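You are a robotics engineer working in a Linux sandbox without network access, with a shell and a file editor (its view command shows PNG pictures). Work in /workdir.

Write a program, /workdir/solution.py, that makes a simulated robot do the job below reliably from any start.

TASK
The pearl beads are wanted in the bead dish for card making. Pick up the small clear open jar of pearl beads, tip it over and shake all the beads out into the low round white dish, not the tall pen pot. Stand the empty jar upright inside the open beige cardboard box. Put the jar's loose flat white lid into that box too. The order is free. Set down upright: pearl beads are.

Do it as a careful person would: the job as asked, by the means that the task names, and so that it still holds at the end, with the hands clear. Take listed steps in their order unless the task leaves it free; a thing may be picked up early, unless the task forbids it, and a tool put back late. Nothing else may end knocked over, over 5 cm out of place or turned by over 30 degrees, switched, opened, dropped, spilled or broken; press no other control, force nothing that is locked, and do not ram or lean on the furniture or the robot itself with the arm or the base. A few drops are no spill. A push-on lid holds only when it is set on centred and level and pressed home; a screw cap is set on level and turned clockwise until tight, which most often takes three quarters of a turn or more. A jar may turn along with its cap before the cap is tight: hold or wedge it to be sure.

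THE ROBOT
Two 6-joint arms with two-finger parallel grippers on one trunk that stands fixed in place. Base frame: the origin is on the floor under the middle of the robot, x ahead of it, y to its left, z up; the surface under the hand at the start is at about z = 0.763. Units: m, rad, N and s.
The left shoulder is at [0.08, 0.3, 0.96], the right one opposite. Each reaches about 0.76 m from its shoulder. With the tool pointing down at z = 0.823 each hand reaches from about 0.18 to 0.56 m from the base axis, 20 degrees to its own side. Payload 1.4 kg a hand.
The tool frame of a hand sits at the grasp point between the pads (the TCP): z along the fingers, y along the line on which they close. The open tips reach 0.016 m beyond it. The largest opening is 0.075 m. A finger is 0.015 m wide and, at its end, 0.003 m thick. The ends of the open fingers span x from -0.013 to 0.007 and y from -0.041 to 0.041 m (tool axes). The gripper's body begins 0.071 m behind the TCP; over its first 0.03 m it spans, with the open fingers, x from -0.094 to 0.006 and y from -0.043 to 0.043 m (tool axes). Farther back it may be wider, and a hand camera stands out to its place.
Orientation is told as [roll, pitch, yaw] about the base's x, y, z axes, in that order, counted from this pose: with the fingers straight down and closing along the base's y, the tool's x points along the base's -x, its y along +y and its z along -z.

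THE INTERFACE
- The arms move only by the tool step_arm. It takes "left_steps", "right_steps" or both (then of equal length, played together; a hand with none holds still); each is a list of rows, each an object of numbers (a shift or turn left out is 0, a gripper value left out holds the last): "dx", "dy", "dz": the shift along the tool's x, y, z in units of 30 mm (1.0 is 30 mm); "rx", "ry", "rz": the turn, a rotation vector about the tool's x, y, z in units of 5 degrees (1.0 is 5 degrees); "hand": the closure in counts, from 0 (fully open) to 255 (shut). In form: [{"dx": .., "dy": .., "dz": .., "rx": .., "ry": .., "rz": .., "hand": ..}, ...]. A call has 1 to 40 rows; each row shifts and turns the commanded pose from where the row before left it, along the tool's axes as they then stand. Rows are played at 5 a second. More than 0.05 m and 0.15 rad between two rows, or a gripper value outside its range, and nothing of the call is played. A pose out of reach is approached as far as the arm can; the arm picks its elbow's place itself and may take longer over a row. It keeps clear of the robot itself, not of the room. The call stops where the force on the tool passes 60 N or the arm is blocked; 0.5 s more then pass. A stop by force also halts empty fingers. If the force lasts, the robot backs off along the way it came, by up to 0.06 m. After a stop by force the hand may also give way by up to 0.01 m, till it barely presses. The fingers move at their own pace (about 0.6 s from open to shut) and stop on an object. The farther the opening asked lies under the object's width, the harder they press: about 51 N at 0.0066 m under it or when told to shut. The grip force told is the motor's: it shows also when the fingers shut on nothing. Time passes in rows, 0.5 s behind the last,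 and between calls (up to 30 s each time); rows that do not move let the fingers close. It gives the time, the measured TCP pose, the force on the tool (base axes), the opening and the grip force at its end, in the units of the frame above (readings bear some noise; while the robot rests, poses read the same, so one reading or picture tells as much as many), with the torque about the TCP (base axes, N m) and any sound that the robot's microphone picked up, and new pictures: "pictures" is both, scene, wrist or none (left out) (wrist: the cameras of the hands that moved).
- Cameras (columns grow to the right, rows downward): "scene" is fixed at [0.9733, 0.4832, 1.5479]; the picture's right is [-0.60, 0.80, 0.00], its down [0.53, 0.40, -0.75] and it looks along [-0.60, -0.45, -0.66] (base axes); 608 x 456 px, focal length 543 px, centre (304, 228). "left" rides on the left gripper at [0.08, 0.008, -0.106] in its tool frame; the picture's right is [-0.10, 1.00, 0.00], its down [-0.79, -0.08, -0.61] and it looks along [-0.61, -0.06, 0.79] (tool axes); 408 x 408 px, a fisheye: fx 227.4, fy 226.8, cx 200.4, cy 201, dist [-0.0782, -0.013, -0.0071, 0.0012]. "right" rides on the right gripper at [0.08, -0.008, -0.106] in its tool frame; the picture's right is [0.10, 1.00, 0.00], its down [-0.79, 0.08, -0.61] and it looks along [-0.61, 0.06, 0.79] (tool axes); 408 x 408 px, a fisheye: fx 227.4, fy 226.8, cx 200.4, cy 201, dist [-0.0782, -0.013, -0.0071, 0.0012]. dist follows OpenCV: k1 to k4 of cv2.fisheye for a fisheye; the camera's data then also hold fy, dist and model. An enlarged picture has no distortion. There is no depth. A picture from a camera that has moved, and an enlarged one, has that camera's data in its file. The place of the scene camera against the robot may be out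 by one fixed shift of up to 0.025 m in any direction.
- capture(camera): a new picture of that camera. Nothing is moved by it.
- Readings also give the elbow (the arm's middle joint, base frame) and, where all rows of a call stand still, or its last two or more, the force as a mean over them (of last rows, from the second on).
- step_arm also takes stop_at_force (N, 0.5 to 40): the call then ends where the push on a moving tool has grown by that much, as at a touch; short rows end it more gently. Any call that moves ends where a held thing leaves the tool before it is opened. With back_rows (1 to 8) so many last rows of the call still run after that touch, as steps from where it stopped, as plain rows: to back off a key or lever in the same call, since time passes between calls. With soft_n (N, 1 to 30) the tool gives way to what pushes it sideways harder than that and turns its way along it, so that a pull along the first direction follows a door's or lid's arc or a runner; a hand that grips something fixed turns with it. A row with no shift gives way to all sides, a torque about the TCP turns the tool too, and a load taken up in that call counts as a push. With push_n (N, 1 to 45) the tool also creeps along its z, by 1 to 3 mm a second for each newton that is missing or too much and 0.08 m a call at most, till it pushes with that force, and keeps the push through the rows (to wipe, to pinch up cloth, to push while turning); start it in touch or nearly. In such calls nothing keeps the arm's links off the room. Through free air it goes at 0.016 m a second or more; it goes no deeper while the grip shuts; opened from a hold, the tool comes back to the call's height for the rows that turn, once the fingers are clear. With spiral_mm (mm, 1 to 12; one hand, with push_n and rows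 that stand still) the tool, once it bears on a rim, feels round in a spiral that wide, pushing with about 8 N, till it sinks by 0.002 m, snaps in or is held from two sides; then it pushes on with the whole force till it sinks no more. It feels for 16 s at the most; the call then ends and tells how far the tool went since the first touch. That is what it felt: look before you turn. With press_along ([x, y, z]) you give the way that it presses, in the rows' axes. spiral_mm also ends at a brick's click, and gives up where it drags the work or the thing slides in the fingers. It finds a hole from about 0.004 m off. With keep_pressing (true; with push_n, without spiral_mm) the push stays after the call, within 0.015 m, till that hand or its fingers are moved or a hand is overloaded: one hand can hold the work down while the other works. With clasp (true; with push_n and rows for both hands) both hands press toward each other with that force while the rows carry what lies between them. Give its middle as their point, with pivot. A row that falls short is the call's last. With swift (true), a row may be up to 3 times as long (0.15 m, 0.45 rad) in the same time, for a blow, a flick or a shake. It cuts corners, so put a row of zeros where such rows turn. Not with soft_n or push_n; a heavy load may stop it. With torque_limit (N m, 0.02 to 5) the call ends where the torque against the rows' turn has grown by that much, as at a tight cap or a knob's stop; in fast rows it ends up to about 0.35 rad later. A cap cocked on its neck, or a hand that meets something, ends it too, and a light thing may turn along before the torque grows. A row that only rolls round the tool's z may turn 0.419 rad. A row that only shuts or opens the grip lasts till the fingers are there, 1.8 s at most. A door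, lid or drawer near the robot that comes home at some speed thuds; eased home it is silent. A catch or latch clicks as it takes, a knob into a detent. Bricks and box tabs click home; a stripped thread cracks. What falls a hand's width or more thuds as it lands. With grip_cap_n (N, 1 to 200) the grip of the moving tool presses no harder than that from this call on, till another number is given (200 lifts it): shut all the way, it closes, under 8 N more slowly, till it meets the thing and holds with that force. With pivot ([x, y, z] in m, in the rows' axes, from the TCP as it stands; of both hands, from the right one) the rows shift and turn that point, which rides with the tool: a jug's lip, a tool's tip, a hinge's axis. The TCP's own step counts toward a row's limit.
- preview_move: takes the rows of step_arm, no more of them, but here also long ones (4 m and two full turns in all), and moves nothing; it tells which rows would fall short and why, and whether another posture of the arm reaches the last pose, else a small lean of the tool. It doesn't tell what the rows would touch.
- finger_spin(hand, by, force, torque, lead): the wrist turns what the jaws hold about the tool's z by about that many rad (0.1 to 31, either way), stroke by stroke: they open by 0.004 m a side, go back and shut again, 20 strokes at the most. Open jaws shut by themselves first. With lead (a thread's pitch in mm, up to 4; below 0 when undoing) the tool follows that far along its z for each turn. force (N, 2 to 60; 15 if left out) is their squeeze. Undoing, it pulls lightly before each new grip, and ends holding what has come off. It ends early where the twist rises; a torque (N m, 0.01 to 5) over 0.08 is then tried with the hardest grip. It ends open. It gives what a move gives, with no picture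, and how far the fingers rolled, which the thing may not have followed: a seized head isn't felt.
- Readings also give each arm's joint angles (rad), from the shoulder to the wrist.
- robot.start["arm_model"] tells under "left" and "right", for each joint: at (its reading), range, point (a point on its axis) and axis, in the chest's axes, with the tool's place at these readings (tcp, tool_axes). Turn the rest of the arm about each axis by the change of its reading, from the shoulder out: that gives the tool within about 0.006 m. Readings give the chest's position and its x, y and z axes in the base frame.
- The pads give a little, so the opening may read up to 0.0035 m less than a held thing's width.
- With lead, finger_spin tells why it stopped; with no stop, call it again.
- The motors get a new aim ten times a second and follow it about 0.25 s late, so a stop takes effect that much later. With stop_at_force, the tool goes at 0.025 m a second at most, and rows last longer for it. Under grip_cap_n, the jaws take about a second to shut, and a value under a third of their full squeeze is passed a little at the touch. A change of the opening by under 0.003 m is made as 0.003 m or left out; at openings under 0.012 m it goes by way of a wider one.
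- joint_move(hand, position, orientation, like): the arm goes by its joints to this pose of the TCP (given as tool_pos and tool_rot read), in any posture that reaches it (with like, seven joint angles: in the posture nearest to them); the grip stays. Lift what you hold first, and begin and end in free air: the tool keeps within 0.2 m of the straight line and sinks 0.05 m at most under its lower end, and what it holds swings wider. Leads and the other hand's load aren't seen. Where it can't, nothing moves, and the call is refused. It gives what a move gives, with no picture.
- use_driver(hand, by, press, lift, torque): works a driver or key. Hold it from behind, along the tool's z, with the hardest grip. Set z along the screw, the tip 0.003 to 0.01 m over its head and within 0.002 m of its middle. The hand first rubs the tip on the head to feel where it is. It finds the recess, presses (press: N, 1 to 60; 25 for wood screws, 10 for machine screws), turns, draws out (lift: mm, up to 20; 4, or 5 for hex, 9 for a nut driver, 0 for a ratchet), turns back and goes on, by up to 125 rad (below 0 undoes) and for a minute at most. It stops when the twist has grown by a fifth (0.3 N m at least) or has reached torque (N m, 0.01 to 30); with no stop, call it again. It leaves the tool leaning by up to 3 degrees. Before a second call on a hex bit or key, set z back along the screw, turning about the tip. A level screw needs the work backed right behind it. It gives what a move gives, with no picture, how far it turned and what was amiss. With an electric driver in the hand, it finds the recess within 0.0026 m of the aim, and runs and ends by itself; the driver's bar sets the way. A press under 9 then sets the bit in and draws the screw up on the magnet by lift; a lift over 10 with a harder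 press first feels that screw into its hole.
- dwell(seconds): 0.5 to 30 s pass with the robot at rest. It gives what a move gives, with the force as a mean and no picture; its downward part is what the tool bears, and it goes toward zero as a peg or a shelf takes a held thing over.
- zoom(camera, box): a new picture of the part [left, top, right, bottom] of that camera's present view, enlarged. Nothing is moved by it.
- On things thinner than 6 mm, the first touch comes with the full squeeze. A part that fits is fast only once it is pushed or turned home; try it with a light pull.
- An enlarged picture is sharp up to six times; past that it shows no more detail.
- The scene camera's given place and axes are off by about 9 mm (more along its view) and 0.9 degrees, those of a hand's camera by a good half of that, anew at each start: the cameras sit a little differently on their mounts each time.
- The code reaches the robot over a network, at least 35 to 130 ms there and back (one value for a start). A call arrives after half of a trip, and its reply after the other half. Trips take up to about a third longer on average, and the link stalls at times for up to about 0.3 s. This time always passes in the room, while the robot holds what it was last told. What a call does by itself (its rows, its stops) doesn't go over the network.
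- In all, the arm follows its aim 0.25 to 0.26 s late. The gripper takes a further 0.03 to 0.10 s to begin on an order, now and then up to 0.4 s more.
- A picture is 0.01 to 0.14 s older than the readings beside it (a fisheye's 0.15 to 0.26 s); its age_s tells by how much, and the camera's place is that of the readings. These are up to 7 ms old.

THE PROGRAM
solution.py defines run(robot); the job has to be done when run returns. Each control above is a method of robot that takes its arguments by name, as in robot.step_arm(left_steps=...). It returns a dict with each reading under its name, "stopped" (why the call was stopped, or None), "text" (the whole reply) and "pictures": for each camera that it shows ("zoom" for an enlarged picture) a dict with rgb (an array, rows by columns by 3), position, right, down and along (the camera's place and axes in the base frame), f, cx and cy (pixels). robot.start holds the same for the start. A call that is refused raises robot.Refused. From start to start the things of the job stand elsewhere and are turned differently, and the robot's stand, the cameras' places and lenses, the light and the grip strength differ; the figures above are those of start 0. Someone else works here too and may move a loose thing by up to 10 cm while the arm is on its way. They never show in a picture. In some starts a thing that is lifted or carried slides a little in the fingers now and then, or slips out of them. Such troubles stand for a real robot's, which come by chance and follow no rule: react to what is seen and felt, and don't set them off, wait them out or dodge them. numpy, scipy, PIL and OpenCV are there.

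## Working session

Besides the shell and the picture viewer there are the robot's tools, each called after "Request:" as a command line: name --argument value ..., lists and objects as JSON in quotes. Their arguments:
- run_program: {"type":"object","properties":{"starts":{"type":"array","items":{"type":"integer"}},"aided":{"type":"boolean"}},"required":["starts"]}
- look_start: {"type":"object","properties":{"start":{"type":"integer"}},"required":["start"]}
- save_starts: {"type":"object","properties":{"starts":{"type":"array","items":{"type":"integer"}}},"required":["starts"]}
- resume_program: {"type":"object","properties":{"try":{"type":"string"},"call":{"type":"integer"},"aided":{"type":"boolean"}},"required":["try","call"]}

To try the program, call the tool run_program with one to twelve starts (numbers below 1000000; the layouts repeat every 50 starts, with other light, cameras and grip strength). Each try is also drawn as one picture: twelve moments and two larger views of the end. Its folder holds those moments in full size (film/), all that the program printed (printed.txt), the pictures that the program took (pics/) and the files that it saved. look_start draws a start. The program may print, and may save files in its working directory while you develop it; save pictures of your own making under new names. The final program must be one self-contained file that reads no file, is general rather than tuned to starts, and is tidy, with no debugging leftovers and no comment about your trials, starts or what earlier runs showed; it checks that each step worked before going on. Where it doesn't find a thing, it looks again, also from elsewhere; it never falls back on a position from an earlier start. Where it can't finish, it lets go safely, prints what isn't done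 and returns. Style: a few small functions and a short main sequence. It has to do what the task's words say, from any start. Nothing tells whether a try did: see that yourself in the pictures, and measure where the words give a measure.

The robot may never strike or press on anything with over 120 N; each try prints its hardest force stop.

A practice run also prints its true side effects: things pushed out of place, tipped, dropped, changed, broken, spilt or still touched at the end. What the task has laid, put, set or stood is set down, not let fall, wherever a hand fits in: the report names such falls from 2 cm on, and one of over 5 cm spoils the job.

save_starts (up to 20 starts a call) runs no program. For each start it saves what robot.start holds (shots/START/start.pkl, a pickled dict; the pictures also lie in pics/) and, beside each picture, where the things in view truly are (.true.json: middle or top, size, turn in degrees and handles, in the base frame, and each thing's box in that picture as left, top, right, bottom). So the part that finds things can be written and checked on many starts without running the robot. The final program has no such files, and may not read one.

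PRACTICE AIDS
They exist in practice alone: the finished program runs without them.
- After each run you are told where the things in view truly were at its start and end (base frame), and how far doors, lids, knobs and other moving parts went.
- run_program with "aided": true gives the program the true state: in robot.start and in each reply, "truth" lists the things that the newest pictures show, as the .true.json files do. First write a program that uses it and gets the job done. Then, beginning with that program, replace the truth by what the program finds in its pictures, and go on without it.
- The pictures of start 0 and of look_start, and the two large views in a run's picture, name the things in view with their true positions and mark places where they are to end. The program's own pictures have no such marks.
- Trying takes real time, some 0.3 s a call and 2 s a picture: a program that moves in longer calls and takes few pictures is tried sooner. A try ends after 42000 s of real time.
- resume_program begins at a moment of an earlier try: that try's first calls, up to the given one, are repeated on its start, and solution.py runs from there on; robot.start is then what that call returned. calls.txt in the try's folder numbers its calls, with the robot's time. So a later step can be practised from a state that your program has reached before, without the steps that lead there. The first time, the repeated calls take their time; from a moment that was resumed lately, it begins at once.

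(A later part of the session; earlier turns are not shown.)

```bash
cd /workdir && cat dev/part_vis.py
```

```text
# ---------------------------------------------------------------- vision
def project(pic, points):
    """Pixel columns and rows of points."""
    x, y, z = np.moveaxis((points - pic["position"]) @ np.array([pic["right"], pic["down"], pic["along"]]).T, -1, 0)
    if "dist" in pic:
        r = np.hypot(x, y) + 1e-9
        angle = np.minimum(np.arctan2(r, z), 1.3)
        scale = angle * np.polyval([*pic["dist"][::-1], 1], angle ** 2) / r
    else:
        scale = 1 / np.maximum(z, 1e-3)
    return pic["cx"] - 0.5 + pic["f"] * scale * x, pic["cy"] - 0.5 + pic.get("fy", pic["f"]) * scale * y


def seen_from(pic, p, R):
    """The same picture with its camera told in the frame (p, R)."""
    return {**pic, "position": (pic["position"] - p) @ R, **{k: pic[k] @ R for k in ("right", "down", "along")}}


def blanked(pic, bodies):
    """The same picture without what lies behind these convex bodies, each given by points."""
    free = np.ones_like(pic["free"])
    for points in bodies:
        cv2.fillConvexPoly(free, cv2.convexHull(np.int32(np.stack(project(pic, points), -1))), 0)
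    return {**pic, "free": pic["free"] * cv2.erode(free, np.ones((7, 7), np.uint8))}


def near_walls(box, eye):
    """The walls of the box that hide some of its inside from the eye, in short pieces."""
    axes, pieces = turn("Z", box[3]), []
    corners = np.array([(1, 1, 0), (-1, 1, 0), (-1, -1, 0), (1, -1, 0), (1, 1, 0)]) * [*BOX_HALF, 0] @ axes.T + box[:3]
    for a, b in zip(corners, corners[1:]):
        if np.cross(b - a, eye - a)[2] < 0:
            foot = np.linspace(a, b, 6)
            pieces += [np.vstack([foot[i:i + 2], foot[i:i + 2] + HEIGHT["box"] * UP]) for i in range(5)]
    return pieces


def sample(image, u, v):
    return cv2.remap(image, np.float32(u), np.float32(v), cv2.INTER_LINEAR)


def edge_field(pic):
    """Thin edges as vectors at twice their direction's angle, of length up to 1 for clear edges."""
    grey = cv2.GaussianBlur(pic["rgb"].mean(2, dtype=np.float32), (0, 0), 0.9)
    gx, gy = cv2.Scharr(grey, -1, 1, 0) / 32, cv2.Scharr(grey, -1, 0, 1) / 32
    ridge = cv2.Canny(np.int16(gx * 100), np.int16(gy * 100), 1, 1, L2gradient=True) > 0
    gx, gy = gx / (grey + 40), gy / (grey + 40)
    strength = np.hypot(gx, gy)
    noise = 0.002 + 4 * np.percentile(strength[grey > 25], 20)
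    weight = ridge * pic.get("free", 1) / (strength ** 2 + noise ** 2)
    return np.float32(np.dstack([gx * gx - gy * gy, 2 * gx * gy]) * weight[..., None])


def polyline(corners, step):
    """Points along a line through corners, each with its direction: (n, 2, 3)."""
    pieces = []
    for a, b in zip(np.array(corners[:-1], float), np.array(corners[1:], float)):
        length = np.linalg.norm(b - a)
        n = max(1, round(length / step))
        pieces += [(a + (b - a) * (i + 0.5) / n, (b - a) / length) for i in range(n)]
    return np.array(pieces)


def arc(radius, z, half=180):
    """An arc about the z axis, centred on the side that faces the camera (+x)."""
    a = np.radians(np.linspace(-half, half, half // 5 + 1))
    return polyline(np.c_[radius * np.cos(a), radius * np.sin(a), z + 0 * a], 1)


def flanks(profile, eye):
    """The two side outlines of a round thing with this (radius, z) profile, seen from eye metres off its axis."""
    a = np.arccos(min(profile[0][0] / eye, 1))
    return np.vstack([polyline([(r * np.cos(a), side * r * np.sin(a), z) for r, z in profile], 0.003) for side in (-1, 1)])


def outline(name, eye):
    """The edges that a thing shows."""
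    if name == "jar":
        return np.vstack([flanks([(0.029, 0.004), (0.029, 0.051), (0.0262, 0.055), (0.0262, 0.066)], eye),
                          arc(0.0258, 0.066), arc(0.028, 0.001, 70)])
    if name == "lid":
        return np.vstack([arc(0.0292, 0.012), arc(0.0297, 0.0, 60)])
    if name == "dish":
        return np.vstack([arc(0.0447, 0.0445), arc(0.0405, 0.0457), arc(0.0385, 0.0365), arc(0.0365, 0.01),
                          arc(0.0428, 0.001, 60), flanks([(0.0425, 0.005), (0.0442, 0.036)], eye)])
    if name == "box":
        corners = np.array([(1, 1), (-1, 1), (-1, -1), (1, -1), (1, 1)]) * (BOX_HALF - 0.001)
        return np.vstack([polyline([(*c, 0.06) for c in corners], 0.01), polyline([(*c, 0) for c in corners], 0.016),
                          *[polyline([(*c, 0), (*c, 0.06)], 0.012) for c in corners[:4]]])
    finger = [(-0.05, 0.039, -0.038), (-0.007, 0.0379, 0.0163), (0.005, 0.0379, 0.0163), (0.005, 0.0408, 0.0163),
              (0.006, 0.0455, -0.012), (0.006, 0.061, -0.05)]
    return np.vstack([polyline([(x, side * y, z) for x, y, z in finger], 0.002) for side in (-1, 1)])


def attitude(pic, name, poses):
    """Rotations for poses (x, y, z, yaw, tilt about x, tilt about y); round things face the camera."""
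    yaw = poses[:, 3]
    if name in RADIUS:
        to_camera = pic["position"] - poses[:, :3]
        yaw = np.degrees(np.arctan2(to_camera[:, 1], to_camera[:, 0]))
    return turn("XYZ", np.c_[poses[:, 4:], yaw])


def in_view(name, points, eye):
    """Which points of a thing are not hidden by its own walls, for each place of the eye in the thing's frame."""
    share = (HEIGHT[name] - points[:, 2]) / np.maximum(eye[..., 2] - points[:, 2], 1e-3)
    crossing = points[:, :2] + share[..., None] * (eye[..., :2] - points[:, :2])
    if name == "box":
        outer_face = (abs(points[:, :2]) > BOX_HALF - 0.002) & (np.sign(points[:, :2]) * eye[..., :2] > BOX_HALF)
        return (abs(crossing) < BOX_HALF).all(-1) | outer_face.any(-1)
    inner, off_axis = np.linalg.norm(points[:, :2], axis=1) < 0.04, np.linalg.norm(crossing, axis=-1)
    return (points[:, 2] > 0.04) | np.where(inner, off_axis < 0.0395, off_axis > 0.046)


def support(pic, field, name, poses, thin=1):
    """For each pose, the share of the thing's outline that lies on edges running the same way."""
    model = outline(name, np.linalg.norm(pic["position"][:2] - poses[:, :2].mean(0)))[::thin]
    R = attitude(pic, name, poses)
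    u, v = project(pic, placed(model[:, 0], poses[:, :3], R))
    du, dv = np.subtract(project(pic, placed(model[:, 0] + 1e-3 * model[:, 1], poses[:, :3], R)), (u, v))
    edge = sample(field, u, v)
    match = np.clip((edge[..., 0] * (dv * dv - du * du) - edge[..., 1] * 2 * du * dv) / (du * du + dv * dv + 1e-9), -1, 1)
    if "free" in pic:
        match += 0.3 * (1 - sample(pic["free"], u, v))
    if name in ("box", "dish"):
        return np.average(match, 1, in_view(name, model[:, 0], (pic["position"] - poses[:, :3])[:, None] @ R))
    return match.mean(1)


def blurred(field, sigma):
    return cv2.GaussianBlur(field, (0, 0), sigma) * (2.5 * sigma)


def fit(pic, field, name, guess, spread):
    """Best pose near guess and its support, by a coarse-to-fine random search. spread: the guess's uncertainty."""
    random, spread = np.random.default_rng(0), np.array(spread, float)
    pixels_per_m = pic["f"] / np.linalg.norm(pic["position"] - guess[:3])
    poses = guess + spread * random.normal(size=(12000, 6))
    for step in 0.3 * 0.68 ** np.arange(9):
        sigma = np.clip(0.6 * step * spread[:2].max() * pixels_per_m, 1.0, 0.003 * pixels_per_m + 1)
        prior = 0.004 * (((poses - guess) / (spread + 1e-9)) ** 2).sum(1)
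        scores = support(pic, blurred(field, sigma), name, poses, 3 if len(poses) > 5000 else 1) - prior
        elite = poses[np.argsort(-scores)[:40]]
        mixed = 0.5 * (elite[random.integers(40, size=1200)] - elite[random.integers(40, size=1200)]) * (step < 0.1)
        poses = np.vstack([elite, np.repeat(elite, 30, 0) + mixed + step * spread * random.normal(size=(1200, 6))])
    best = elite[:8].mean(0) if np.ptp(elite[:8, :3], axis=0).max() < 0.003 else elite[0]
    return best, support(pic, blurred(field, 1.3), name, best[None])[0]


def patch_colour(pic, points, radius):
    """Mean colour and roughness of the picture around points."""
    rgb = np.float32(pic["rgb"]) + 5
    sigma = radius * pic["f"] / np.linalg.norm(points.mean(0) - pic["position"])
    grey = np.log(rgb.mean(2))
    rough = abs(cv2.GaussianBlur(grey, (0, 0), 0.08 * sigma + 0.3) - cv2.GaussianBlur(grey, (0, 0), 0.3 * sigma + 0.6))
    u, v = project(pic, points[:, None])
    return [sample(cv2.GaussianBlur(layer, (0, 0), sigma), u, v)[:, 0] for layer in (rgb, rough)]


def candidates(pic, field, name, area, count=5):
    """The likeliest poses of a thing in an area of the table: its middle and how far it runs in x and y."""
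    step = 0.01 if name == "box" else 0.005
    feet = area[0] + np.array([(x, y, 0) for x in np.arange(-area[1], area[1], step) for y in np.arange(-area[2], area[2], step)])
    colour, rough = patch_colour(pic, feet + (0.05 if name == "box" else 0.015) * UP, 0.012)
    lit = colour.mean(1) > 0.6 * np.percentile(colour.mean(1), 90)
    tint = np.log(colour[:, 0] / (colour[:, 2] + 1e-3) + 1e-3)
    tint -= np.median(tint[lit])
    poses = np.pad(feet, ((0, 0), (0, 3)))
    if name == "box":
        poses = np.vstack([poses[(tint > 0.1) & (rough < 0.04)] + [0, 0, 0, yaw, 0, 0] for yaw in range(0, 180, 6)])
    else:
        poses = poses[(abs(tint) < 0.2) & (colour.mean(1) > 20)]
    if not len(poses):
        return []
    soft = blurred(field, max(1.0, 0.45 * step * pic["f"] / np.linalg.norm(pic["position"] - feet.mean(0))))
    scores = np.concatenate([support(pic, soft, name, part, 2) for part in np.array_split(poses, len(poses) // 8000 + 1)])
    found = []
    while len(found) < count and scores.max() > 0:
        found.append(poses[scores.argmax()])
        scores[np.linalg.norm(poses[:, :2] - found[-1][:2], axis=1) < 0.025] = 0
    return found


def bead_likeness(pic):
    """How much the low corner of the tipped jar looks as if a bead lay there. The camera is told in the jar's frame."""
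    centres = np.array([r * turn("Z", a)[:, 0] + z * UP for r in np.arange(0.019, 0.0255, 0.001)
                        for a in np.arange(-70, 71, 1.5) for z in np.arange(0.005, 0.0115, 0.0005)])
    u, v = project(pic, centres[:, None])
    radius = pic["f"] * BEAD_RADIUS / np.linalg.norm(centres - pic["position"], axis=1)[:, None]
    a = np.linspace(0, 2 * np.pi, 24, endpoint=False)
    edge = sample(blurred(edge_field(pic), 0.8), u + radius * np.cos(a), v + radius * np.sin(a))
    return (edge[..., 0] * np.cos(2 * a) + edge[..., 1] * np.sin(2 * a)).mean(1).max()
```

```bash
cd /workdir && cat dev/part_ctl.py
```

```text
# ---------------------------------------------------------------- the arms
class Trouble(Exception):
    """A step did not work."""


class Arm:
    """One arm, with its camera and what it holds."""

    def __init__(self, robot, hand):
        self.robot, self.hand, self.reading = robot, hand, robot.start
        self.held, self.hold, self.camera_error = None, None, np.zeros(3)

    def read(self, key):
        return self.reading[f"{self.hand}_{key}"]

    def pose(self):
        return np.array(self.read("tool_pos")), Rotation.from_euler("xyz", self.read("tool_rot")).as_matrix() @ FINGERS_DOWN

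    def held_frame(self):
        """Foot and axes of the held thing."""
        p, R = self.pose()
        axes = R @ self.hold[1].T
        return p - axes @ self.hold[0], axes

    def holding_pose(self, foot, heading):
        axes = turn("Z", heading)
        return foot[:3] + axes @ self.hold[0], axes @ self.hold[1]

    def lean(self):
        """Which of the LEANS the fingers have against the held thing."""
        return abs(LEANS - np.degrees(np.arccos(-self.hold[1][2, 2]))).argmin()

    def play(self, rows, **options):
        for i in range(0, len(rows), 40):
            self.reading = self.robot.step_arm(**{f"{self.hand}_steps": rows[i:i + 40]}, **options)
            if self.held and self.read("grip_width") < 0.045:
                raise Trouble(f"the {self.held} slipped out of the fingers")
            if self.reading["stopped"]:
                raise Trouble(f"the {self.hand} arm stopped: {self.reading['stopped']}")

    def follow(self, poses):
        (p, R), rows = self.pose(), []
        for next_p, next_R in poses:
            step = [*((next_p - p) @ R / 0.03), *Rotation.from_matrix(R.T @ next_R).as_rotvec(degrees=True) / 5]
            n = int(max(np.linalg.norm(step[:3]), np.linalg.norm(step[3:])) / 1.62) + 1
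            rows += [dict(zip(("dx", "dy", "dz", "rx", "ry", "rz"), (float(s) / n for s in step)))] * n
            p, R = next_p, next_R
        self.play(rows)

    def go(self, p, R, step=0.03, within=0.01):
        """Moves in a line, gently at both ends, and makes up for what the soft joints fall short."""
        shortfalls = []
        while len(shortfalls) < 4:
            here, axes = self.pose()
            first, last = (Rotation.from_matrix(M @ FINGERS_DOWN).as_euler("xyz") for M in (axes, R))
            n = int(1.57 * max(np.linalg.norm(p - here) / step, np.linalg.norm(last - first) / 0.13)) + 1
            shares = 0.5 - 0.5 * np.cos(np.pi * np.arange(1, n + 1) / n)
            self.follow([(here + s * (p - here), Rotation.from_euler("xyz", first + s * (last - first)).as_matrix() @ FINGERS_DOWN)
                         for s in shares])
            shortfalls.append(p - self.pose()[0])
            if np.linalg.norm(shortfalls[-1]) < within:
                return
            if np.linalg.norm(sum(shortfalls[1:]) / FRICTION_PLAY) > 1:  # held up by something: ease off
                return self.follow([(self.pose()[0] - sum(shortfalls[1:]), R)])

    def go_near(self, p, R, **options):
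        """Goes to p, or to the nearest place at that height that the arm reaches."""
        shifts = np.arange(-0.1, 0.101, 0.0025)
        ends = p + shifts[:, None] * turn("Z", bearing(self.hand, p))[:, 0]
        self.go(ends[(np.minimum(joint_room(self.hand, ends, R), 0.015) - 0.2 * abs(shifts)).argmax()], R, **options)

    def lower(self, height, doubt):
        """Lowers the hand gently till it is borne; false if that is not within doubt of height."""
        while self.pose()[0][2] > height - doubt:
            p, R = self.pose()
            self.play([{}] * 5, push_n=2, press_along=[float(a) for a in -UP @ R])
            if p[2] - self.pose()[0][2] < 0.003:
                return abs(p[2] - height) < doubt
        return False

    def fingers(self, opening):
        self.play([{"hand": round(255 * (1 - opening / 0.075))}] * 2)

    def picture(self, blank_held=True):
        """The hand's view, from where its camera truly sits, with the hand and its load blanked out."""
        pic, (p, R) = self.robot.capture(camera=self.hand)["pictures"][self.hand], self.pose()
        pic["position"] = pic["position"] - R @ self.camera_error
        free = cv2.circle(np.zeros(pic["rgb"].shape[:2], np.float32), (round(pic["cx"]), round(pic["cy"])), VIEW_RADIUS, 1, -1)
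        balls = hand_shape(self.read("grip_width"))
        balls = balls[balls[:, 2] > -0.1]
        parts = [balls[balls[:, 1] > 0.025], balls[balls[:, 1] < -0.025], balls[balls[:, 2] < -0.07]]
        parts += [held_shape(self.held, self.hold)] if self.held and blank_held else []
        return blanked({**pic, "free": free}, [placed(part, p, R) for part in parts])

    def calibrate(self):
        """Finds how the camera sits on its mount, by the open fingers."""
        pic = seen_from(self.robot.capture(camera=self.hand)["pictures"][self.hand], *self.pose())
        pose, share = fit(pic, edge_field(pic), "fingers", np.zeros(6), [0.005, 0.005, 0.005, 0, 0, 0])
        if share > SEEN:
            self.camera_error = pose[:3]


def park(arm, wide=False):
    """Takes a hand up and out of the way, with what it holds upright."""
    p, R = arm.pose()
    if p[2] < 0.89:
        arm.go_near(p + (0.9 - p[2]) * way_out(R), R, step=0.015)
    heading = np.sign(BASES[arm.hand][1]) * (72 if wide else 35)
    place = BASES[arm.hand] + turn("Z", heading) @ ([0.36, 0, -0.02] if wide else [0.24, 0, 0.02])
    R = turn("Z", heading) @ (arm.hold[1] if arm.held else FINGERS_DOWN)
    arm.go(place + (0.1 if wide else 0.24) * (R[:, 2] + UP) * [1, 1, -0.4], R, 0.045, 0.03)


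def look_at(arms, point, view=0):
    """Takes a free hand to where its camera looks down on a point, and returns that arm. Views differ in their side."""
    free = [arm for arm in arms if not arm.held]
    arm = min(free, key=lambda arm: np.linalg.norm(point - BASES[arm.hand]))
    aside = 40 * view * np.sign(BASES[arm.hand][1])
    R = grip_pose("lid", point, bearing(arm.hand, point) - aside, LEANS)[1]
    p = point + (0.14 + 0.03 * abs(view)) * UP - 0.09 * R[..., 2] * [1, 1, 0]
    i = np.minimum(joint_room(arm.hand, p, R), 0.1).argmax()
    for other in arms:
        if other is not arm:
            park(other)
    arm.go(p[i], R[i], 0.04)
    return arm


# ---------------------------------------------------------------- finding things
class Table:
    """What is known of the things. A place is (x, y, z of the foot, yaw), as the arms reckon."""

    def __init__(self):
        self.world, self.spots, self.beads_left, self.pours = {}, None, True, 0
        self.scene_error, self.landmark, self.ruled_out, self.unchecked = np.zeros(3), None, {}, set()

    @property
    def full(self):
        """Whether the jar is still to be poured from."""
        return self.beads_left and self.pours < 4

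    def note(self, name, place):
        """Takes a new place for a thing; the box takes along what is in it."""
        if name == "box" and name in self.world:
            old = self.world[name]
            yaw = (place[3] - old[3] + 90) % 180 - 90
            for other in ("jar", "lid"):
                if in_box(other, self.world):
                    self.world[other][:3] = place[:3] + turn("Z", yaw) @ (self.world[other] - old)[:3]
            place = np.r_[place[:3], old[3] + yaw]
        self.world[name] = place[:4].copy()

    def shift(self, by):
        """Follows the arms' own error of position, which is the same for all things near by."""
        self.scene_error += by
        for place in [*self.world.values(), *self.spots]:
            place[:3] += by


def spread_of(name, doubt, tilt):
    return [doubt, doubt, min(doubt, 0.011), 3.5 * (name == "box"), tilt, tilt]


def close_up(robot, pic, name, guess):
    """Fits a thing in an enlarged part of the scene picture."""
    u, v = project(pic, guess[:3] + HEIGHT[name] / 2 * UP)
    half = max(38, (0.17 if name == "box" else 0.075) * pic["f"] / np.linalg.norm(guess[:3] - pic["position"]))
    rows, columns = pic["rgb"].shape[:2]
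    if not (0 < u < columns and 0 < v < rows):
        return guess, 0
    box = np.clip([u - half, v - half, u + half, v + half], 0, [columns, rows] * 2)
    zoom = robot.zoom(camera="scene", box=[int(b) for b in box])["pictures"]["zoom"]
    return fit(zoom, edge_field(zoom), name, guess, spread_of(name, 0.01, 0))


def survey(robot, table, names, found):
    """Adds the things that the scene camera shows to found, at the places that it tells."""
    pic = robot.capture(camera="scene")["pictures"]["scene"]
    field = edge_field(pic)

    def on_table(pose):
        ray = pose[:3] - pic["position"]
        return np.r_[pic["position"] + ray * (WORK_AREA[0][2] - pic["position"][2]) / ray[2], pose[3]]

    for name in names:
        guesses, last = candidates(pic, field, name, WORK_AREA), None
        if name in table.world:
            last = np.r_[table.world[name] - np.r_[table.scene_error, 0], 0, 0]
            guesses.append(last)
        taken = {**found, name: table.ruled_out[name]} if name in table.ruled_out else found
        options = sorted((fit(pic, field, name, guess, spread_of(name, 0.005, 0)) for guess in guesses), key=lambda o: -o[1])
        best = SEEN
        for guess in [guess for guess, _ in options if distance(guess[:3] + 0.005 * UP, taken) > 0.012][:3]:
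            pose, share = close_up(robot, pic, name, guess)
            moved = last is not None and np.linalg.norm((on_table(pose) - last[:4])[:2]) > 0.03
            if share > (SURE if moved else best):
                best, found[name] = share, on_table(pose)
            if best > SURE:
                break


def sight(arm, pic, name, place, doubt):
    """Pose and support of a thing within about doubt of place, in the hand's picture. Its tilt is the hand's error."""
    field, tcp = edge_field(pic), arm.pose()[0]
    pose, share = fit(pic, field, name, np.r_[place[:4], 0, 0], spread_of(name, doubt, 3))
    if name == "dish":  # its rings can be taken for one another, which puts it too far or too near
        ray = np.r_[pose[:3] + HEIGHT[name] * UP - pic["position"], 0, 0, 0]
        pose, share = max((fit(pic, field, name, pose * [1, 1, 1, 0, 0, 0] + k * ray, spread_of(name, 0.003, 2.5))
                           for k in (-0.2, -0.1, 0, 0.1)), key=lambda o: o[1] - 2 * abs(o[0][2] - place[2]) - 6e-4 * o[0][4:] @ o[0][4:])
    return np.r_[tcp + (pose[:3] - tcp) @ turn("XY", pose[4:]), pose[3:]], share


def search(arm, pic, name, area):
    """The same for a thing anywhere in an area."""
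    options = [sight(arm, pic, name, guess, 0.01) for guess in candidates(pic, edge_field(pic), name, area, 4)]
    return max(options, key=lambda o: o[1], default=(None, 0))


def look_around(robot, arms, table):
    """Finds what stands on the table: by the scene camera, again with the arms farther off, then by the hands."""
    held, world, found = [arm.held for arm in arms], table.world, {}
    names = [name for name in ("box", "dish", "jar", "lid") if name not in held and not in_box(name, world)]
    for wide in (False, True):
        if any(name not in found and not (wide and name in world) for name in names):
            for arm in arms:
                park(arm, wide)
            survey(robot, table, [name for name in names if name not in found], found)
    if table.landmark in found:
        table.shift((world[table.landmark] - found[table.landmark])[:3] - table.scene_error)
    table.landmark = None
    for name, place in found.items():
        table.note(name, place + np.r_[table.scene_error, 0])
    lookouts = [world["box"][:3]] if "box" in world else []
    for point in lookouts + [WORK_AREA[0] + [x, y, 0] for x, y in ((0, 0.12), (-0.08, 0.32), (0.1, -0.05), (-0.08, -0.28))]:
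        missing = [name for name in names if name not in world]
        if missing:
            arm = look_at(arms, point)
            pic = arm.picture()
            for name in missing:
                place, share = search(arm, pic, name, (point, 0.2, 0.2))
                if share > SURE:
                    table.note(name, place)
    if any(name not in world for name in names):
        table.ruled_out.clear()
        raise Trouble("not found: " + ", ".join(name for name in names if name not in world))
    if table.spots is None:
        table.spots = spots_between(world)


def home_in(arm, table, name, doubt):
    """Measures a thing's place with the hand's camera, and returns the vertical as that camera sees it."""
    pic, old = arm.picture(), table.world[name].copy()
    place, share = sight(arm, pic, name, old, doubt)
    if share < SURE and doubt > 0.01:
        place, share = max((place, share), search(arm, pic, name, (old[:3], 0.13, 0.13)), key=lambda o: o[1])
    if share < SEEN:
        if doubt > 0.01:
            table.ruled_out[name] = table.world.pop(name) - np.r_[table.scene_error, 0]
        raise Trouble(f"the {name} is not where it was")
    if np.linalg.norm(place[:2] - old[:2]) > 0.03:
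        table.note(name, place)
        table.landmark = name
        raise Trouble(f"the {name} stands elsewhere")
    table.shift(place[:3] - old[:3])
    table.note(name, place)
    return turn("XY", place[4:])[:, 2]


def check_hold(arm):
    """Looks whether the held thing has slid in the fingers, and follows it."""
    pic = seen_from(arm.picture(blank_held=False), *arm.held_frame())
    field = edge_field(pic)
    _, unmoved = fit(pic, field, arm.held, np.zeros(6), [0.0012, 0.001, 0.001, 0, 1.2, 2.5])
    pose, moved = fit(pic, field, arm.held, np.zeros(6), [0.006, 0.001, 0.006, 0, 1.2, 5])
    if moved > unmoved + 0.02 + 5 * np.linalg.norm(pose[:3]) + 0.006 * abs(pose[5]):
        tilt = turn("XY", pose[4:])
        arm.hold = (arm.hold[0] - pose[:3]) @ tilt, tilt.T @ arm.hold[1] if abs(pose[5]) > 8 else arm.hold[1]


# ---------------------------------------------------------------- handling
def pick(arms, table, name):
    """Picks a thing up, with the hand and grip that suit what follows, and returns that arm."""
    world = table.world
    margin, hand, lean = plan_grip(name, world, table.spots, table.full)
    arm = next(arm for arm in arms if arm.hand == hand)
    for other in arms:
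        if other is not arm:
            park(other)

    def best_grip():
        margins, headings = rate_grips(hand, name, [world[name]], world)
        return margins[0, lean], headings[0, lean]

    p, R = grip_pose(name, world[name][:3], best_grip()[1], LEANS[lean])
    arm.go_near(p + (HOVER + 0.01) * way_out(R), R, step=0.035)
    vertical = home_in(arm, table, name, 0.02)
    margin, heading = best_grip()
    if margin < -0.008:
        table.landmark = name
        raise Trouble(f"no safe grip on the {name}")
    axes = turn("Z", heading)
    levelling = axes @ turn("X", -np.degrees(vertical @ axes[:, 1])) @ axes.T
    grip, R = grip_pose(name, np.zeros(3), heading, LEANS[lean])
    arm.go_near(world[name][:3] + grip + HOVER * way_out(R), levelling @ R, step=0.02)
    for rise, doubt in ((0.017 + HEIGHT[name] / 2, 0.008), (0.006, 0.004)):
        arm.go(world[name][:3] + grip + rise * way_out(R), levelling @ R, 0.012, 0.003)
        home_in(arm, table, name, doubt)
    arm.go(world[name][:3] + grip, levelling @ R, 0.008, 0.002)
    p, R = arm.pose()
    if np.linalg.norm(world[name][:3] + grip - p) > 0.012:
        raise Trouble(f"the hand does not get to the {name}")
    arm.fingers(0)
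    if not 0.05 < arm.read("grip_width") < 0.063:
        raise Trouble(f"the fingers missed the {name}")
    arm.held, arm.hold = name, ((p - world[name][:3]) @ axes * [1, 0, 1], axes.T @ levelling.T @ R)
    arm.go_near(p + HOVER * way_out(R), R, step=0.012)
    check_hold(arm)
    return arm


def let_go(arm):
    """Opens the fingers a little, draws them up and away, and opens them fully."""
    arm.held = None
    arm.fingers(0.069)
    p, R = arm.pose()
    arm.go_near(p + HOVER * way_out(R), R, step=0.012)
    arm.fingers(0.075)


def set_down(arm, table, spot, heading, doubt):
    """Sets the held thing on a spot, feeling for the surface."""
    p, R = arm.holding_pose(spot, heading)
    arm.go_near(p + HOVER * way_out(R), R, within=0.005)
    arm.go(p + 0.06 * way_out(R), R, 0.012, 0.003)
    arm.go(p + doubt * UP, R, 0.012, 0.006)
    if not arm.lower(p[2], doubt):
        raise Trouble(f"the {arm.held} does not come to rest where it should")
    table.world[arm.held] = np.r_[arm.held_frame()[0], 0]
    let_go(arm)


def put(arm, table):
    """Sets the held thing into the box, or on the way to its aim where a new grip is needed."""
    name, world = arm.held, table.world
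    margin, spot, heading = plan_put(arm.hand, arm.lean(), name, world, table.spots, table.full)
    if in_box(name, {**world, name: spot}):
        p, R = arm.holding_pose(spot, heading)
        arm.go_near(p + HOVER * way_out(R) + 0.02 * UP - 0.1 * R[:, 2] * [1, 1, 0], R)
        check_hold(arm)
        home_in(arm, table, "box", 0.015)
        margin, spot, heading = plan_put(arm.hand, arm.lean(), name, world, table.spots, table.full)
    if margin < -0.008:
        raise Trouble(f"no safe place for the {name}")
    set_down(arm, table, spot, heading, 0.018 if in_box(name, {**world, name: spot}) else 0.028)
    if in_box(name, world):
        table.unchecked.add(name)
    else:
        home_in(arm, table, name, 0.008)


def tip_back(arm, poses):
    """Rights the jar along the pouring path, so that the lip stays over the dish while beads may still come."""
    p, R = arm.pose()
    i = np.argmax([np.trace(axes.T @ R) for _, axes in poses])
    rises = np.interp(POUR_TILTS, [0, 90, 130], [0.045, 0.01, 0])[:, None] * UP
    arm.follow([(q + p - poses[i][0] + rises[k], axes) for k, (q, axes) in enumerate(poses[:i + 1])][::-1])


def pour(arm, table):
    """Tips the jar out over the dish, shakes it, and looks whether a bead is left."""
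    _, toward, spin = plan_pour(arm.hand, table.world, arm.hold)
    look, ahead = LOOK_TILT // 5, turn("Z", toward)[:, 0]

    def path(shift=0):
        p, R, _ = pour_poses(table.world, arm.hold, toward, spin)
        return list(zip(p[:, 0] + shift, R[:, 0]))

    p, R = path(0.065 * UP)[0]
    arm.go_near(p - 0.08 * R[:, 2] * [1, 1, 0], R, step=0.02)
    home_in(arm, table, "dish", 0.02)
    try:
        poses = path(beyond_dish(toward))
        arm.go(*poses[0], 0.02)
        arm.follow(poses[1:look + 1])
        arm.go(*poses[look])
        check_hold(arm)
        home_in(arm, table, "dish", 0.007)
        poses = path()
        arm.go(*poses[look], 0.012, 0.004)
        arm.follow(poses[look + 1:look + 4])
        for pose in poses[look + 4:]:
            arm.go(*pose, 0.005, 0.005)
        p, R = poses[-1]
        for swing in np.array([0.01, 0.012, 0.014]) + 0.002 * min(table.pours, 2):
            arm.go(p, R, 0.005, 0.005)
            arm.follow([(p + swing * ahead, R), (p - swing * ahead, R)] * 3 + [(p, R)])
        arm.follow(path(0.006 * UP)[-2:look + 3:-1])
        check_hold(arm)
        table.beads_left = bead_likeness(seen_from(arm.picture(blank_held=False), *arm.held_frame())) > 0.4
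        table.pours += 1
    finally:
        if arm.read("grip_width") > 0.045:
            tip_back(arm, path())


def check_places(arms, table):
    """Looks where the things are that left the hand in or over the box; what is not seen there is looked for anew."""
    world = table.world
    for view in (0, 1, -1):
        if table.unchecked:
            arm = look_at(arms, world["box"][:3], view)
            home_in(arm, table, "box", 0.015)
            pic = arm.picture()
            pic = blanked(pic, near_walls(world["box"], pic["position"]))
            for name in list(table.unchecked):
                place, share = sight(arm, pic, name, world[name], 0.012)
                if share > SEEN:
                    table.note(name, place)
                    table.unchecked.remove(name)
            park(arm)
    for name in table.unchecked:
        del world[name]
    table.unchecked.clear()


def recover(arms, table):
    """Frees the fingers that hold nothing."""
    for arm in arms:
        arm.reading = arm.robot.dwell(seconds=1)
        if arm.held and arm.read("grip_width") < 0.045:
            table.world[arm.held] = np.r_[arm.held_frame()[0][:2], table.spots[0, 2], 0]
            if in_box(arm.held, table.world):
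                table.unchecked.add(arm.held)
            arm.held = None
        if not arm.held:
            arm.fingers(0.075)


def next_step(robot, arms, table):
    """Takes the lid, or else the jar, one move nearer to its end."""
    look_around(robot, arms, table)
    if not table.unchecked:
        arm = next((arm for arm in arms if arm.held), None) or pick(arms, table, "jar" if in_box("lid", table.world) else "lid")
        if arm.held == "jar" and table.full:
            margin = plan_pour(arm.hand, table.world, arm.hold)[0]
            if margin >= AMPLE or margin + 0.004 >= plan_put(arm.hand, arm.lean(), "jar", table.world, table.spots, True)[0]:
                while table.full:
                    pour(arm, table)
        put(arm, table)
    check_places(arms, table)


def give_up(arms, table):
    """Sets what is still held on the freest place of the table, and takes the hands away."""
    for arm in arms:
        if arm.held:
            spots, rated = rate_table(arm.held, table.world, table.spots, {hand: 1 for hand in BASES})
            margins, headings = (part[:, arm.lean()] for part in rated[arm.hand])
            set_down(arm, table, spots[margins.argmax()], headings[margins.argmax()], 0.04)
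        park(arm)


def attempt(robot, step, *arguments):
    """Runs a step, and tells whether it went without trouble."""
    try:
        step(*arguments)
        return True
    except (Trouble, robot.Refused) as trouble:
        print("Trouble:", trouble)
        return False


def run(robot):
    arms, table = [Arm(robot, hand) for hand in BASES], Table()

    def boxed(name):
        return in_box(name, table.world) and name not in table.unchecked and name not in [arm.held for arm in arms]

    for arm in arms:
        arm.calibrate()
    for _ in range(14):
        if not attempt(robot, next_step, robot, arms, table):
            attempt(robot, recover, arms, table)
        if boxed("lid") and boxed("jar"):
            break
    else:
        attempt(robot, give_up, arms, table)
    for job, done in (("emptying the jar into the dish", not table.beads_left),
                      ("standing the jar in the box", boxed("jar")), ("putting the lid into the box", boxed("lid"))):
        if not done:
            print("Not done:", job)
```

```bash
cd /workdir && cat dev/hooks.py dev/su.sh dev/ed.py dev/mv.py dev/sp.py dev/mk.py dev/tp2.py; ls dev runs
```

```text
# ================= development hooks
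import pickle, traceback, time, sys
LOG, LINES, ARMS, LIPS = [], [], [], []
STATE = dict(truth={}, reading=None, call=0)
_NAMES = {'pearl beads jar': 'jar', 'bead dish': 'dish', 'jar lid': 'lid', 'card box': 'box'}
np.set_printoptions(precision=3, suppress=True, linewidth=200)
_print = print
def say(*a, loud=False):
    line = f"#{STATE['call']} " + ' '.join(str(x) for x in a); LINES.append(('! ' if loud else '  ') + line)
    if loud: _print(line[:150])
def print(*a): say(*a, loud=True)
def mm(v): return np.round(np.asarray(v, float) * 1000).astype(int).tolist()
def true_place(n):
    t = STATE['truth'].get(n)
    return t and np.array([*t['centre'][:2], t['foot_top_z'][0]])
class _Spy:
    def __init__(s, r): s._r = r; s.start = r.start; s.Refused = r.Refused; s._note(r.start)
    def _note(s, r):
        if 'left_tool_pos' in r: STATE['reading'] = {k: v for k, v in r.items() if k not in ('pictures', 'text', 'truth')}
        for t in r.get('truth', []):
            if t['name'] in _NAMES and 'centre' in t:
                n = _NAMES[t['name']]; old = STATE['truth'].get(n); STATE['truth'][n] = t
                if old and np.linalg.norm(np.subtract(old['centre'], t['centre'])) > 0.0025 and not any(a.held == n for a in ARMS):
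                    say('[truth]', n, 'moved by', mm(np.subtract(t['centre'], old['centre'])), 'tilt', t.get('tilt'))
    def __getattr__(s, k):
        f = getattr(s._r, k)
        def g(*a, **kw):
            r = f(*a, **kw); STATE['call'] += 1; s._note(r)
            if r.get('stopped') and 'stop_at_force' not in kw: say('[stopped]', r['stopped'])
            for line in r.get('text', '').split('\n'):
                if 'sound' in line or 'heard' in line or 'micro' in line or 'short' in line: say('[text]', line[:200])
            if k == 'step_arm': LOG.append(dict(kind='move', id=STATE['call'], reading=STATE['reading'], kw=kw))
            if 'pictures' in r and r['pictures'] and k in ('capture', 'zoom'):
                for p in r['pictures'].values(): p['id'] = STATE['call']; LOG.append(dict(kind='pic', pic=dict(p), id=STATE['call'], reading=STATE['reading'], truth=dict(STATE['truth']), holds={a.hand: a.hold for a in ARMS if a.held}))
            return r
        return g
def wrap(owner, name):
    def deco(g):
        old = owner[name] if isinstance(owner, dict) else getattr(owner, name)
        new = lambda *a, **k: g(old, *a, **k)
        owner.__setitem__(name, new) if isinstance(owner, dict) else setattr(owner, name, new)
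    return deco
G = globals()
@wrap(Arm, '__init__')
def _(old, s, *a): old(s, *a); ARMS.append(s)
def callers():
    return [f.name for f in traceback.extract_stack() if f.name not in ('_', '<lambda>', '<genexpr>', '<listcomp>', 'callers')][::-1]
@wrap(G, 'fit')
def _(old, pic, field, name, guess, spread):
    pose, share = old(pic, field, name, guess, spread); who = callers()[:3]
    LOG.append(dict(kind='fit', who=who[0], by=who, id=pic.get('id'), cam={k: v for k, v in pic.items() if k not in ('rgb', 'free')}, free=np.packbits(pic['free'] > 0.5) if 'free' in pic else None,
                    name=name, guess=np.array(guess), spread=spread, pose=pose, share=share, truth=dict(STATE['truth']), reading=STATE['reading']))
    if who[0] != 'survey' and 'search' not in who and not (name == 'dish' and spread[0] == 0.003):
        t = true_place(name); off = f'off {mm(pose[:3] - t)}' if t is not None and who[0] in ('close_up', 'sight') else ''
        say('<'.join(who), name, f'{share:.2f} d={mm((pose - guess)[:3])} {np.round(pose[3:], 1)}', off)
    return pose, share
@wrap(G, 'sight')
def _(old, arm, pic, name, place, doubt):
    r = old(arm, pic, name, place, doubt); t = true_place(name)
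    if name == 'dish' or 'search' in callers()[:2]: say('  =>', callers()[1], name, round(r[1], 2), 'd', mm(r[0][:3] - place[:3]), 'off', t is not None and mm(r[0][:3] - t))
    return r
@wrap(Arm, 'fingers')
def _(old, s, o):
    old(s, o); say(f"t={s.reading['time_s']} fingers {s.hand} {o} w={s.read('grip_width')} F={s.read('contact_force')}")
@wrap(Arm, 'follow')
def _(old, s, poses):
    room = joint_room(s.hand, np.array([p for p, R in poses]), np.array([R for p, R in poses]))
    if room.min() < -0.02: say('[reach]', '<'.join(callers()[:3]), s.hand, np.round(room.min(), 2), 'end', np.round(room[-1], 2))
    old(s, poses)
    if 'pour' in callers()[:2] and s.held == 'jar' and STATE['truth']:
        j, d, ax = STATE['truth']['jar'], STATE['truth']['dish'], s.held_frame()[1][:, 2]; a = np.radians(j['tilt']); u = ax * [1, 1, 0] / (np.hypot(*ax[:2]) + 1e-9)
        lip = np.subtract(j['centre'], d['centre']) + 0.033 * (u * np.sin(a) + UP * np.cos(a)) + 0.025 * (u * np.cos(a) - UP * np.sin(a)) - 0.023 * UP
        if j['tilt'] > 85: LIPS.append((j['tilt'], *mm([lip @ u, lip @ np.cross(UP, u), lip[2]])))
@wrap(Arm, 'go')
def _(old, s, p, R, step=0.03, within=0.01):
    old(s, p, R, step, within)
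    if np.linalg.norm(s.pose()[0] - p) > within + 0.004: say('[unmet]', callers()[0], mm(s.pose()[0] - p), 'F', s.read('contact_force'))
@wrap(Arm, 'lower')
def _(old, s, h, d):
    z = s.pose()[0][2]; r = old(s, h, d)
    say('lower', s.held, 'dz', mm(s.pose()[0][2] - z), 'vs expected', mm(s.pose()[0][2] - h), r, 'F', s.read('contact_force'), 'true over table', STATE['truth'] and mm(true_place(s.held)[2] - true_place('dish')[2]), 'tilt', STATE['truth'].get(s.held, {}).get('tilt'))
    return r
@wrap(G, 'check_hold')
def _(old, s):
    h = s.hold; old(s)
    if h is not s.hold: say('[slid]', s.held, mm(h[0] - s.hold[0]), 'tilt', np.round(np.degrees(np.arccos(-s.hold[1][2, 2]) - np.arccos(-h[1][2, 2])), 1))
    if STATE['truth']:
        t = STATE['truth'][s.held]; f, ax = s.held_frame(); say('  hold', s.held, 'bel-true', mm(f + ax[:, 2] * HEIGHT[s.held] / 2 - t['centre']), 'tilt bel', round(np.degrees(np.arccos(ax[2, 2]))), 'true', t.get('tilt'))
TABLES = []
@wrap(Table, '__init__')
def _(old, s): old(s); TABLES.append(s)
for _n in ('plan_grip', 'plan_put'):
    @wrap(G, _n)
    def _(old, *a, _n=_n):
        r = old(*a); say(_n, [x for x in a if isinstance(x, str)], mm(r[0]), *r[1:]); return r
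@wrap(G, 'pour')
def _(old, arm, table):
    say('POUR', arm.hand, table.pours, plan_pour(arm.hand, table.world, arm.hold))
    try: return old(arm, table)
    finally: say('LIPS', [min(LIPS, key=lambda l: abs(l[0] - t)) for t in (100, 115, 130)] if LIPS else ''); LIPS.clear()
@wrap(G, 'bead_likeness')
def _(old, pic):
    r = old(pic); say('bead likeness', round(float(r), 2)); LOG.append(dict(kind='bead', id=pic['id'], cam={k: v for k, v in pic.items() if k not in ('rgb', 'free')}, value=r)); return r
@wrap(G, 'run')
def _(old, robot):
    spy = _Spy(robot)
    try: old(spy); spy.capture(camera='scene')
    except Exception: _print(traceback.format_exc()[-900:]); LINES.append(traceback.format_exc())
    for e in LOG:
        if e['kind'] == 'pic': e['pic']['rgb'] = cv2.imencode('.png', e['pic']['rgb'])[1]
    pickle.dump(LOG, open('log.pkl', 'wb')); open('detail.txt', 'w').write('\n'.join(LINES) + '\n')
# short summary of runs
for r in "$@"; do echo "== $r $(grep -o 't=[0-9]*' $r/detail.txt | tail -1)"; grep -h '^!\|truth\]\|stopped\]\|reach\]\|text\]\|slid\]\|unmet\]\|\[65\|LIPS\|likeness\|lower\|Error' $r/detail.txt | sed 's/ F \[[^]]*\]//; s/, /,/g; s/^  //' | cut -c1-135; done
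def rep(f,*pairs):
    s=open('dev/'+f).read()
    for a,b in zip(pairs[::2],pairs[1::2]):
        assert s.count(a)==1,(s.count(a),a)
        s=s.replace(a,b)
    open('dev/'+f,'w').write(s)
def between(f,a,b,new):
    s=open('dev/'+f).read(); i=s.index(a); j=s.index(b,i) if b else len(s)
    open('dev/'+f,'w').write(s[:i]+new+s[j:])
exec(open('dev/lg.py').read())
# usage: mv.py run from to
_,M=load(sys.argv[1],'move')
for e in M:
    if int(sys.argv[2])<=e['id']<=int(sys.argv[3]):
        h='left' if 'left_steps' in e['kw'] else 'right'; r=e['reading']; rows=e['kw'][h+'_steps']; p,R=tool(r,h)
        cmd=R@np.array([sum(x.get(k,0) for x in rows) for k in ('dx','dy','dz')])*30
        print(e['id'],h[0],r['time_s'],len(rows),'cmd',np.round(cmd,1),'pos',np.round(p*1000,1),'rot',np.round(np.degrees(r[h+'_tool_rot']),1),'F',r[h+'_contact_force'],str(r['stopped'])[:90])
exec(open('dev/lg.py').read())
# final scene picture with specks that were not there at the first survey; usage: sp.py runs...
ims=[]
for run in sys.argv[1:]:
    pics,_=load(run); S=[e['pic'] for e in pics.values() if e['pic']['rgb'].shape==(456,608,3) and abs(e['pic']['cx']-304)<30 and e['pic']['f']<900]
    def speck(p):
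        g=np.log(p['rgb'].mean(2,dtype=np.float32)+10); g=cv2.GaussianBlur(g,(0,0),0.8); return g-cv2.medianBlur(np.uint8(g*40),11)/40.-0.0125
    a,b=speck(S[0]),speck(S[-1]); d=cv2.GaussianBlur(abs(b),(0,0),1.2)-cv2.dilate(cv2.GaussianBlur(abs(a),(0,0),1.2),np.ones((5,5)))
    n,lab,st,cen=cv2.connectedComponentsWithStats(np.uint8(d>0.022)); im=S[-1]['rgb'][...,::-1].copy(); k=0
    busy=cv2.GaussianBlur(np.float32(abs(b)>0.05),(0,0),7)
    for (x,y,w,h,ar),c in zip(st[1:],cen[1:]):
        if 2<ar<60 and max(w,h)<10 and busy[int(c[1]),int(c[0])]<0.12: cv2.circle(im,(int(c[0]),int(c[1])),11,(0,0,255),1); k+=1
    cv2.putText(im,run[5:],(5,20),0,0.6,(0,255,255),2); ims.append(im if len(sys.argv)<8 else cv2.resize(im,None,fx=0.8,fy=0.8,interpolation=cv2.INTER_AREA)); print(run,k,end='; ')
cv2.imwrite('dev/out/s.png',mont(ims,3 if len(ims)<7 else 4))
exec(open('dev/lg.py').read()); exec(open('dev/part_ctl.py').read())
import glob
def mm(v): return np.round(np.asarray(v,float)*1000).astype(int)
def tfoot(t): return np.r_[t['centre'][:2],t['foot_top_z'][0]]
class Rob:
    def __init__(s,e): s.start=e['reading']; s.e=e
    def capture(s,camera): return {'pictures':{camera:dict(s.e['pic'])}}
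def mock(pics,fits,i):
    e=pics[i]; hand=min(BASES,key=lambda h:np.linalg.norm(np.array(e['reading'][h+'_tool_pos'])-e['pic']['position']))
    a=Arm(Rob(e),hand); a.camera_error=[f for f in fits if f['name']=='fingers'][list(BASES).index(hand)]['pose'][:3]
    if hand in e.get('holds',{}): a.hold=e['holds'][hand]; a.held='jar' if a.hold[0][2]>0.03 else 'lid'
    return a
import sys; sys.path.insert(0,'dev')
from tp import *
def sim(s):
    W=true_world(s); spots=spots_between(W); t0=time.time(); o=f'{s:2d}'; full=True
    for k in range(7):
        name='lid' if not in_box('lid',W) else 'jar'
        if name=='jar' and in_box('jar',W): break
        m,h,l=plan_grip(name,W,spots,full); o+=f' | {name} {h[0]}{LEANS[l]} {m*1000:.0f}'
        if name=='jar' and full:
            pm,tw,sp=plan_pour(h,W,grip_pose('jar',np.zeros(3),0,LEANS[l]))
            if LEANS[l]>55 and pm>0:
                lip=pour_poses(W,grip_pose('jar',np.zeros(3),0,LEANS[l]),tw,sp)[2][:,0]
                full=False; o+=f' POUR {pm*1000:.0f} tw{tw} sp{(sp+180)%360-180:.0f} lip{np.round((lip[[18,22,26]]-0.046)*1000).astype(int)}'
        m,spot,hd=plan_put(h,l,name,W,spots,full); W[name]=np.r_[spot,0]
        o+=f" {'box' if in_box(name,W) else 'tab'} {m*1000:.0f}"
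    return o+' %.0fs'%(time.time()-t0)
if __name__=='__main__':
    from multiprocessing import Pool
    for o in Pool(2).imap(sim,[int(a) for a in sys.argv[1:]] or range(40)): print(o)
dev:
build.sh
clean.py
e2.py
e3.py
e4.py
e5.py
e6.py
ed.py
geo.py
hooks.py
kin.py
lg.py
mk.py
mont.py
mv.py
old_ctl.py
old_plan.py
old_vis.py
out
p1.py
part_ctl.py
part_plan.py
part_vis.py
pics.py
q1.py
q10.py
q2.py
q3.py
q4.py
q5.py
q6.py
q7.py
q8.py
q9.py
show.py
sp.py
su.sh
t0.py
t1.py
t2.py
t3.py
tab.py
tmp.py
tp.py
tp2.py
tp3.py
v2.py
v3.py
v4.py
vz.py
x.sh

runs:
003_start0
004_start10
005_start10
006_start0
006_start1
006_start3
007_start3
008_start3
009_start0
009_start1
010_start11
010_start2
010_start27
010_start32
010_start5
010_start7
011_start5
012_start24
012_start26
012_start32
012_start7
013_start26
013_start30
013_start36
013_start37
013_start39
013_start7
014_start39
015_start39
016_start39
017_start3
017_start4
017_start6
017_start76
017_start8
017_start80
017_start89
017_start9
```

```bash
cd /workdir && bash dev/su.sh runs/017_start3 runs/017_start8 runs/017_start80 | grep -v "reach\]\|text\]" | head -90
```

```text
== runs/017_start3 t=605
#21 [truth] lid moved by [2,-2,0] tilt 0
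#36 lower lid dz -16 vs expected 1 True true over table 3 tilt 3
#37 [truth] lid moved by [3,2,-1] tilt 0
#37 [truth] box moved by [6,2,0] tilt 0
#38 [truth] lid moved by [-9,-5,0] tilt 0
#73 [unmet] go_near [17,-32,7]
#74 LIPS 
! #74 Trouble: the dish is not where it was
#85 [stopped] stopped in row 8 (left hand): the held thing left the tool; the commanded pose is now the measured one
! #85 Trouble: the right arm stopped: stopped in row 8 (left hand): the held thing left the tool; the commanded pose is now the measure
! #119 Trouble: the jar stands elsewhere
! #135 Trouble: the jar stands elsewhere
! #156 Trouble: the jar is not where it was
! #173 Trouble: the jar is not where it was
! #203 Trouble: the jar stands elsewhere
! #219 Trouble: the jar stands elsewhere
#236 [unmet] go_near [3,49,7]
! #237 Trouble: the jar is not where it was
! #275 Trouble: not found: jar
! #298 Trouble: the jar is not where it was
! #322 Trouble: the jar is not where it was
! #346 Trouble: the jar is not where it was
! #354 Not done: emptying the jar into the dish
! #354 Not done: standing the jar in the box
== runs/017_start8 t=290
#39 lower lid dz -16 vs expected 2 True true over table 4 tilt 1
#75 [unmet] go_near [11,-22,7]
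#106 bead likeness 0.77
#107 LIPS [(100,-8,2,24),(115,-6,0,29),(120,0,1,41)]
#110 [unmet] go_near [29,-56,-12]
#115 [slid] jar [-3,-1,1] tilt -10.5
#135 [truth] dish moved by [1,4,0] tilt 0
#135 [unmet] pour [3,17,-8]
#138 [truth] dish moved by [3,9,0] tilt 0
#138 [unmet] pour [4,25,-7]
#142 [truth] dish moved by [8,18,0] tilt 0
#142 [unmet] pour [10,42,-7]
#144 [truth] dish moved by [-1,-4,0] tilt 0
#145 [truth] dish moved by [0,-4,0] tilt 0
#146 [truth] dish moved by [5,20,0] tilt 0
#146 [unmet] pour [13,53,-8]
#147 [truth] dish moved by [-3,-10,0] tilt 0
#148 [truth] dish moved by [-12,-30,0] tilt 0
#150 bead likeness 0.36
#151 [truth] dish moved by [-2,-13,0] tilt 0
#151 LIPS [(100,-13,3,18),(115,-13,3,35),(130,-15,0,61)]
#157 lower jar dz -24 vs expected 1 True true over table 0 tilt 3
#158 [truth] jar moved by [2,0,-2] tilt 0
#197 lower jar dz -15 vs expected 2 True true over table 4 tilt 1
== runs/017_start80 t=283
#36 lower lid dz -16 vs expected 2 True true over table 4 tilt 1
#38 [truth] lid moved by [-3,1,0] tilt 0
#99 bead likeness 0.74
#100 LIPS [(98,-15,5,18),(116,-13,6,29),(126,-7,7,50)]
#108 [truth] dish moved by [5,24,0] tilt 0
#109 [truth] dish moved by [2,5,0] tilt 0
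#110 [truth] dish moved by [0,11,0] tilt 0
#137 bead likeness 0.31
#138 LIPS [(101,24,5,19),(116,25,7,29),(127,29,7,50)]
#147 lower jar dz -27 vs expected 2 True true over table -2 tilt 5
#148 [truth] jar moved by [2,0,-2] tilt 0
#189 lower jar dz -14 vs expected 4 True true over table 3 tilt 4
#191 [truth] jar moved by [-4,-3,0] tilt 0
```

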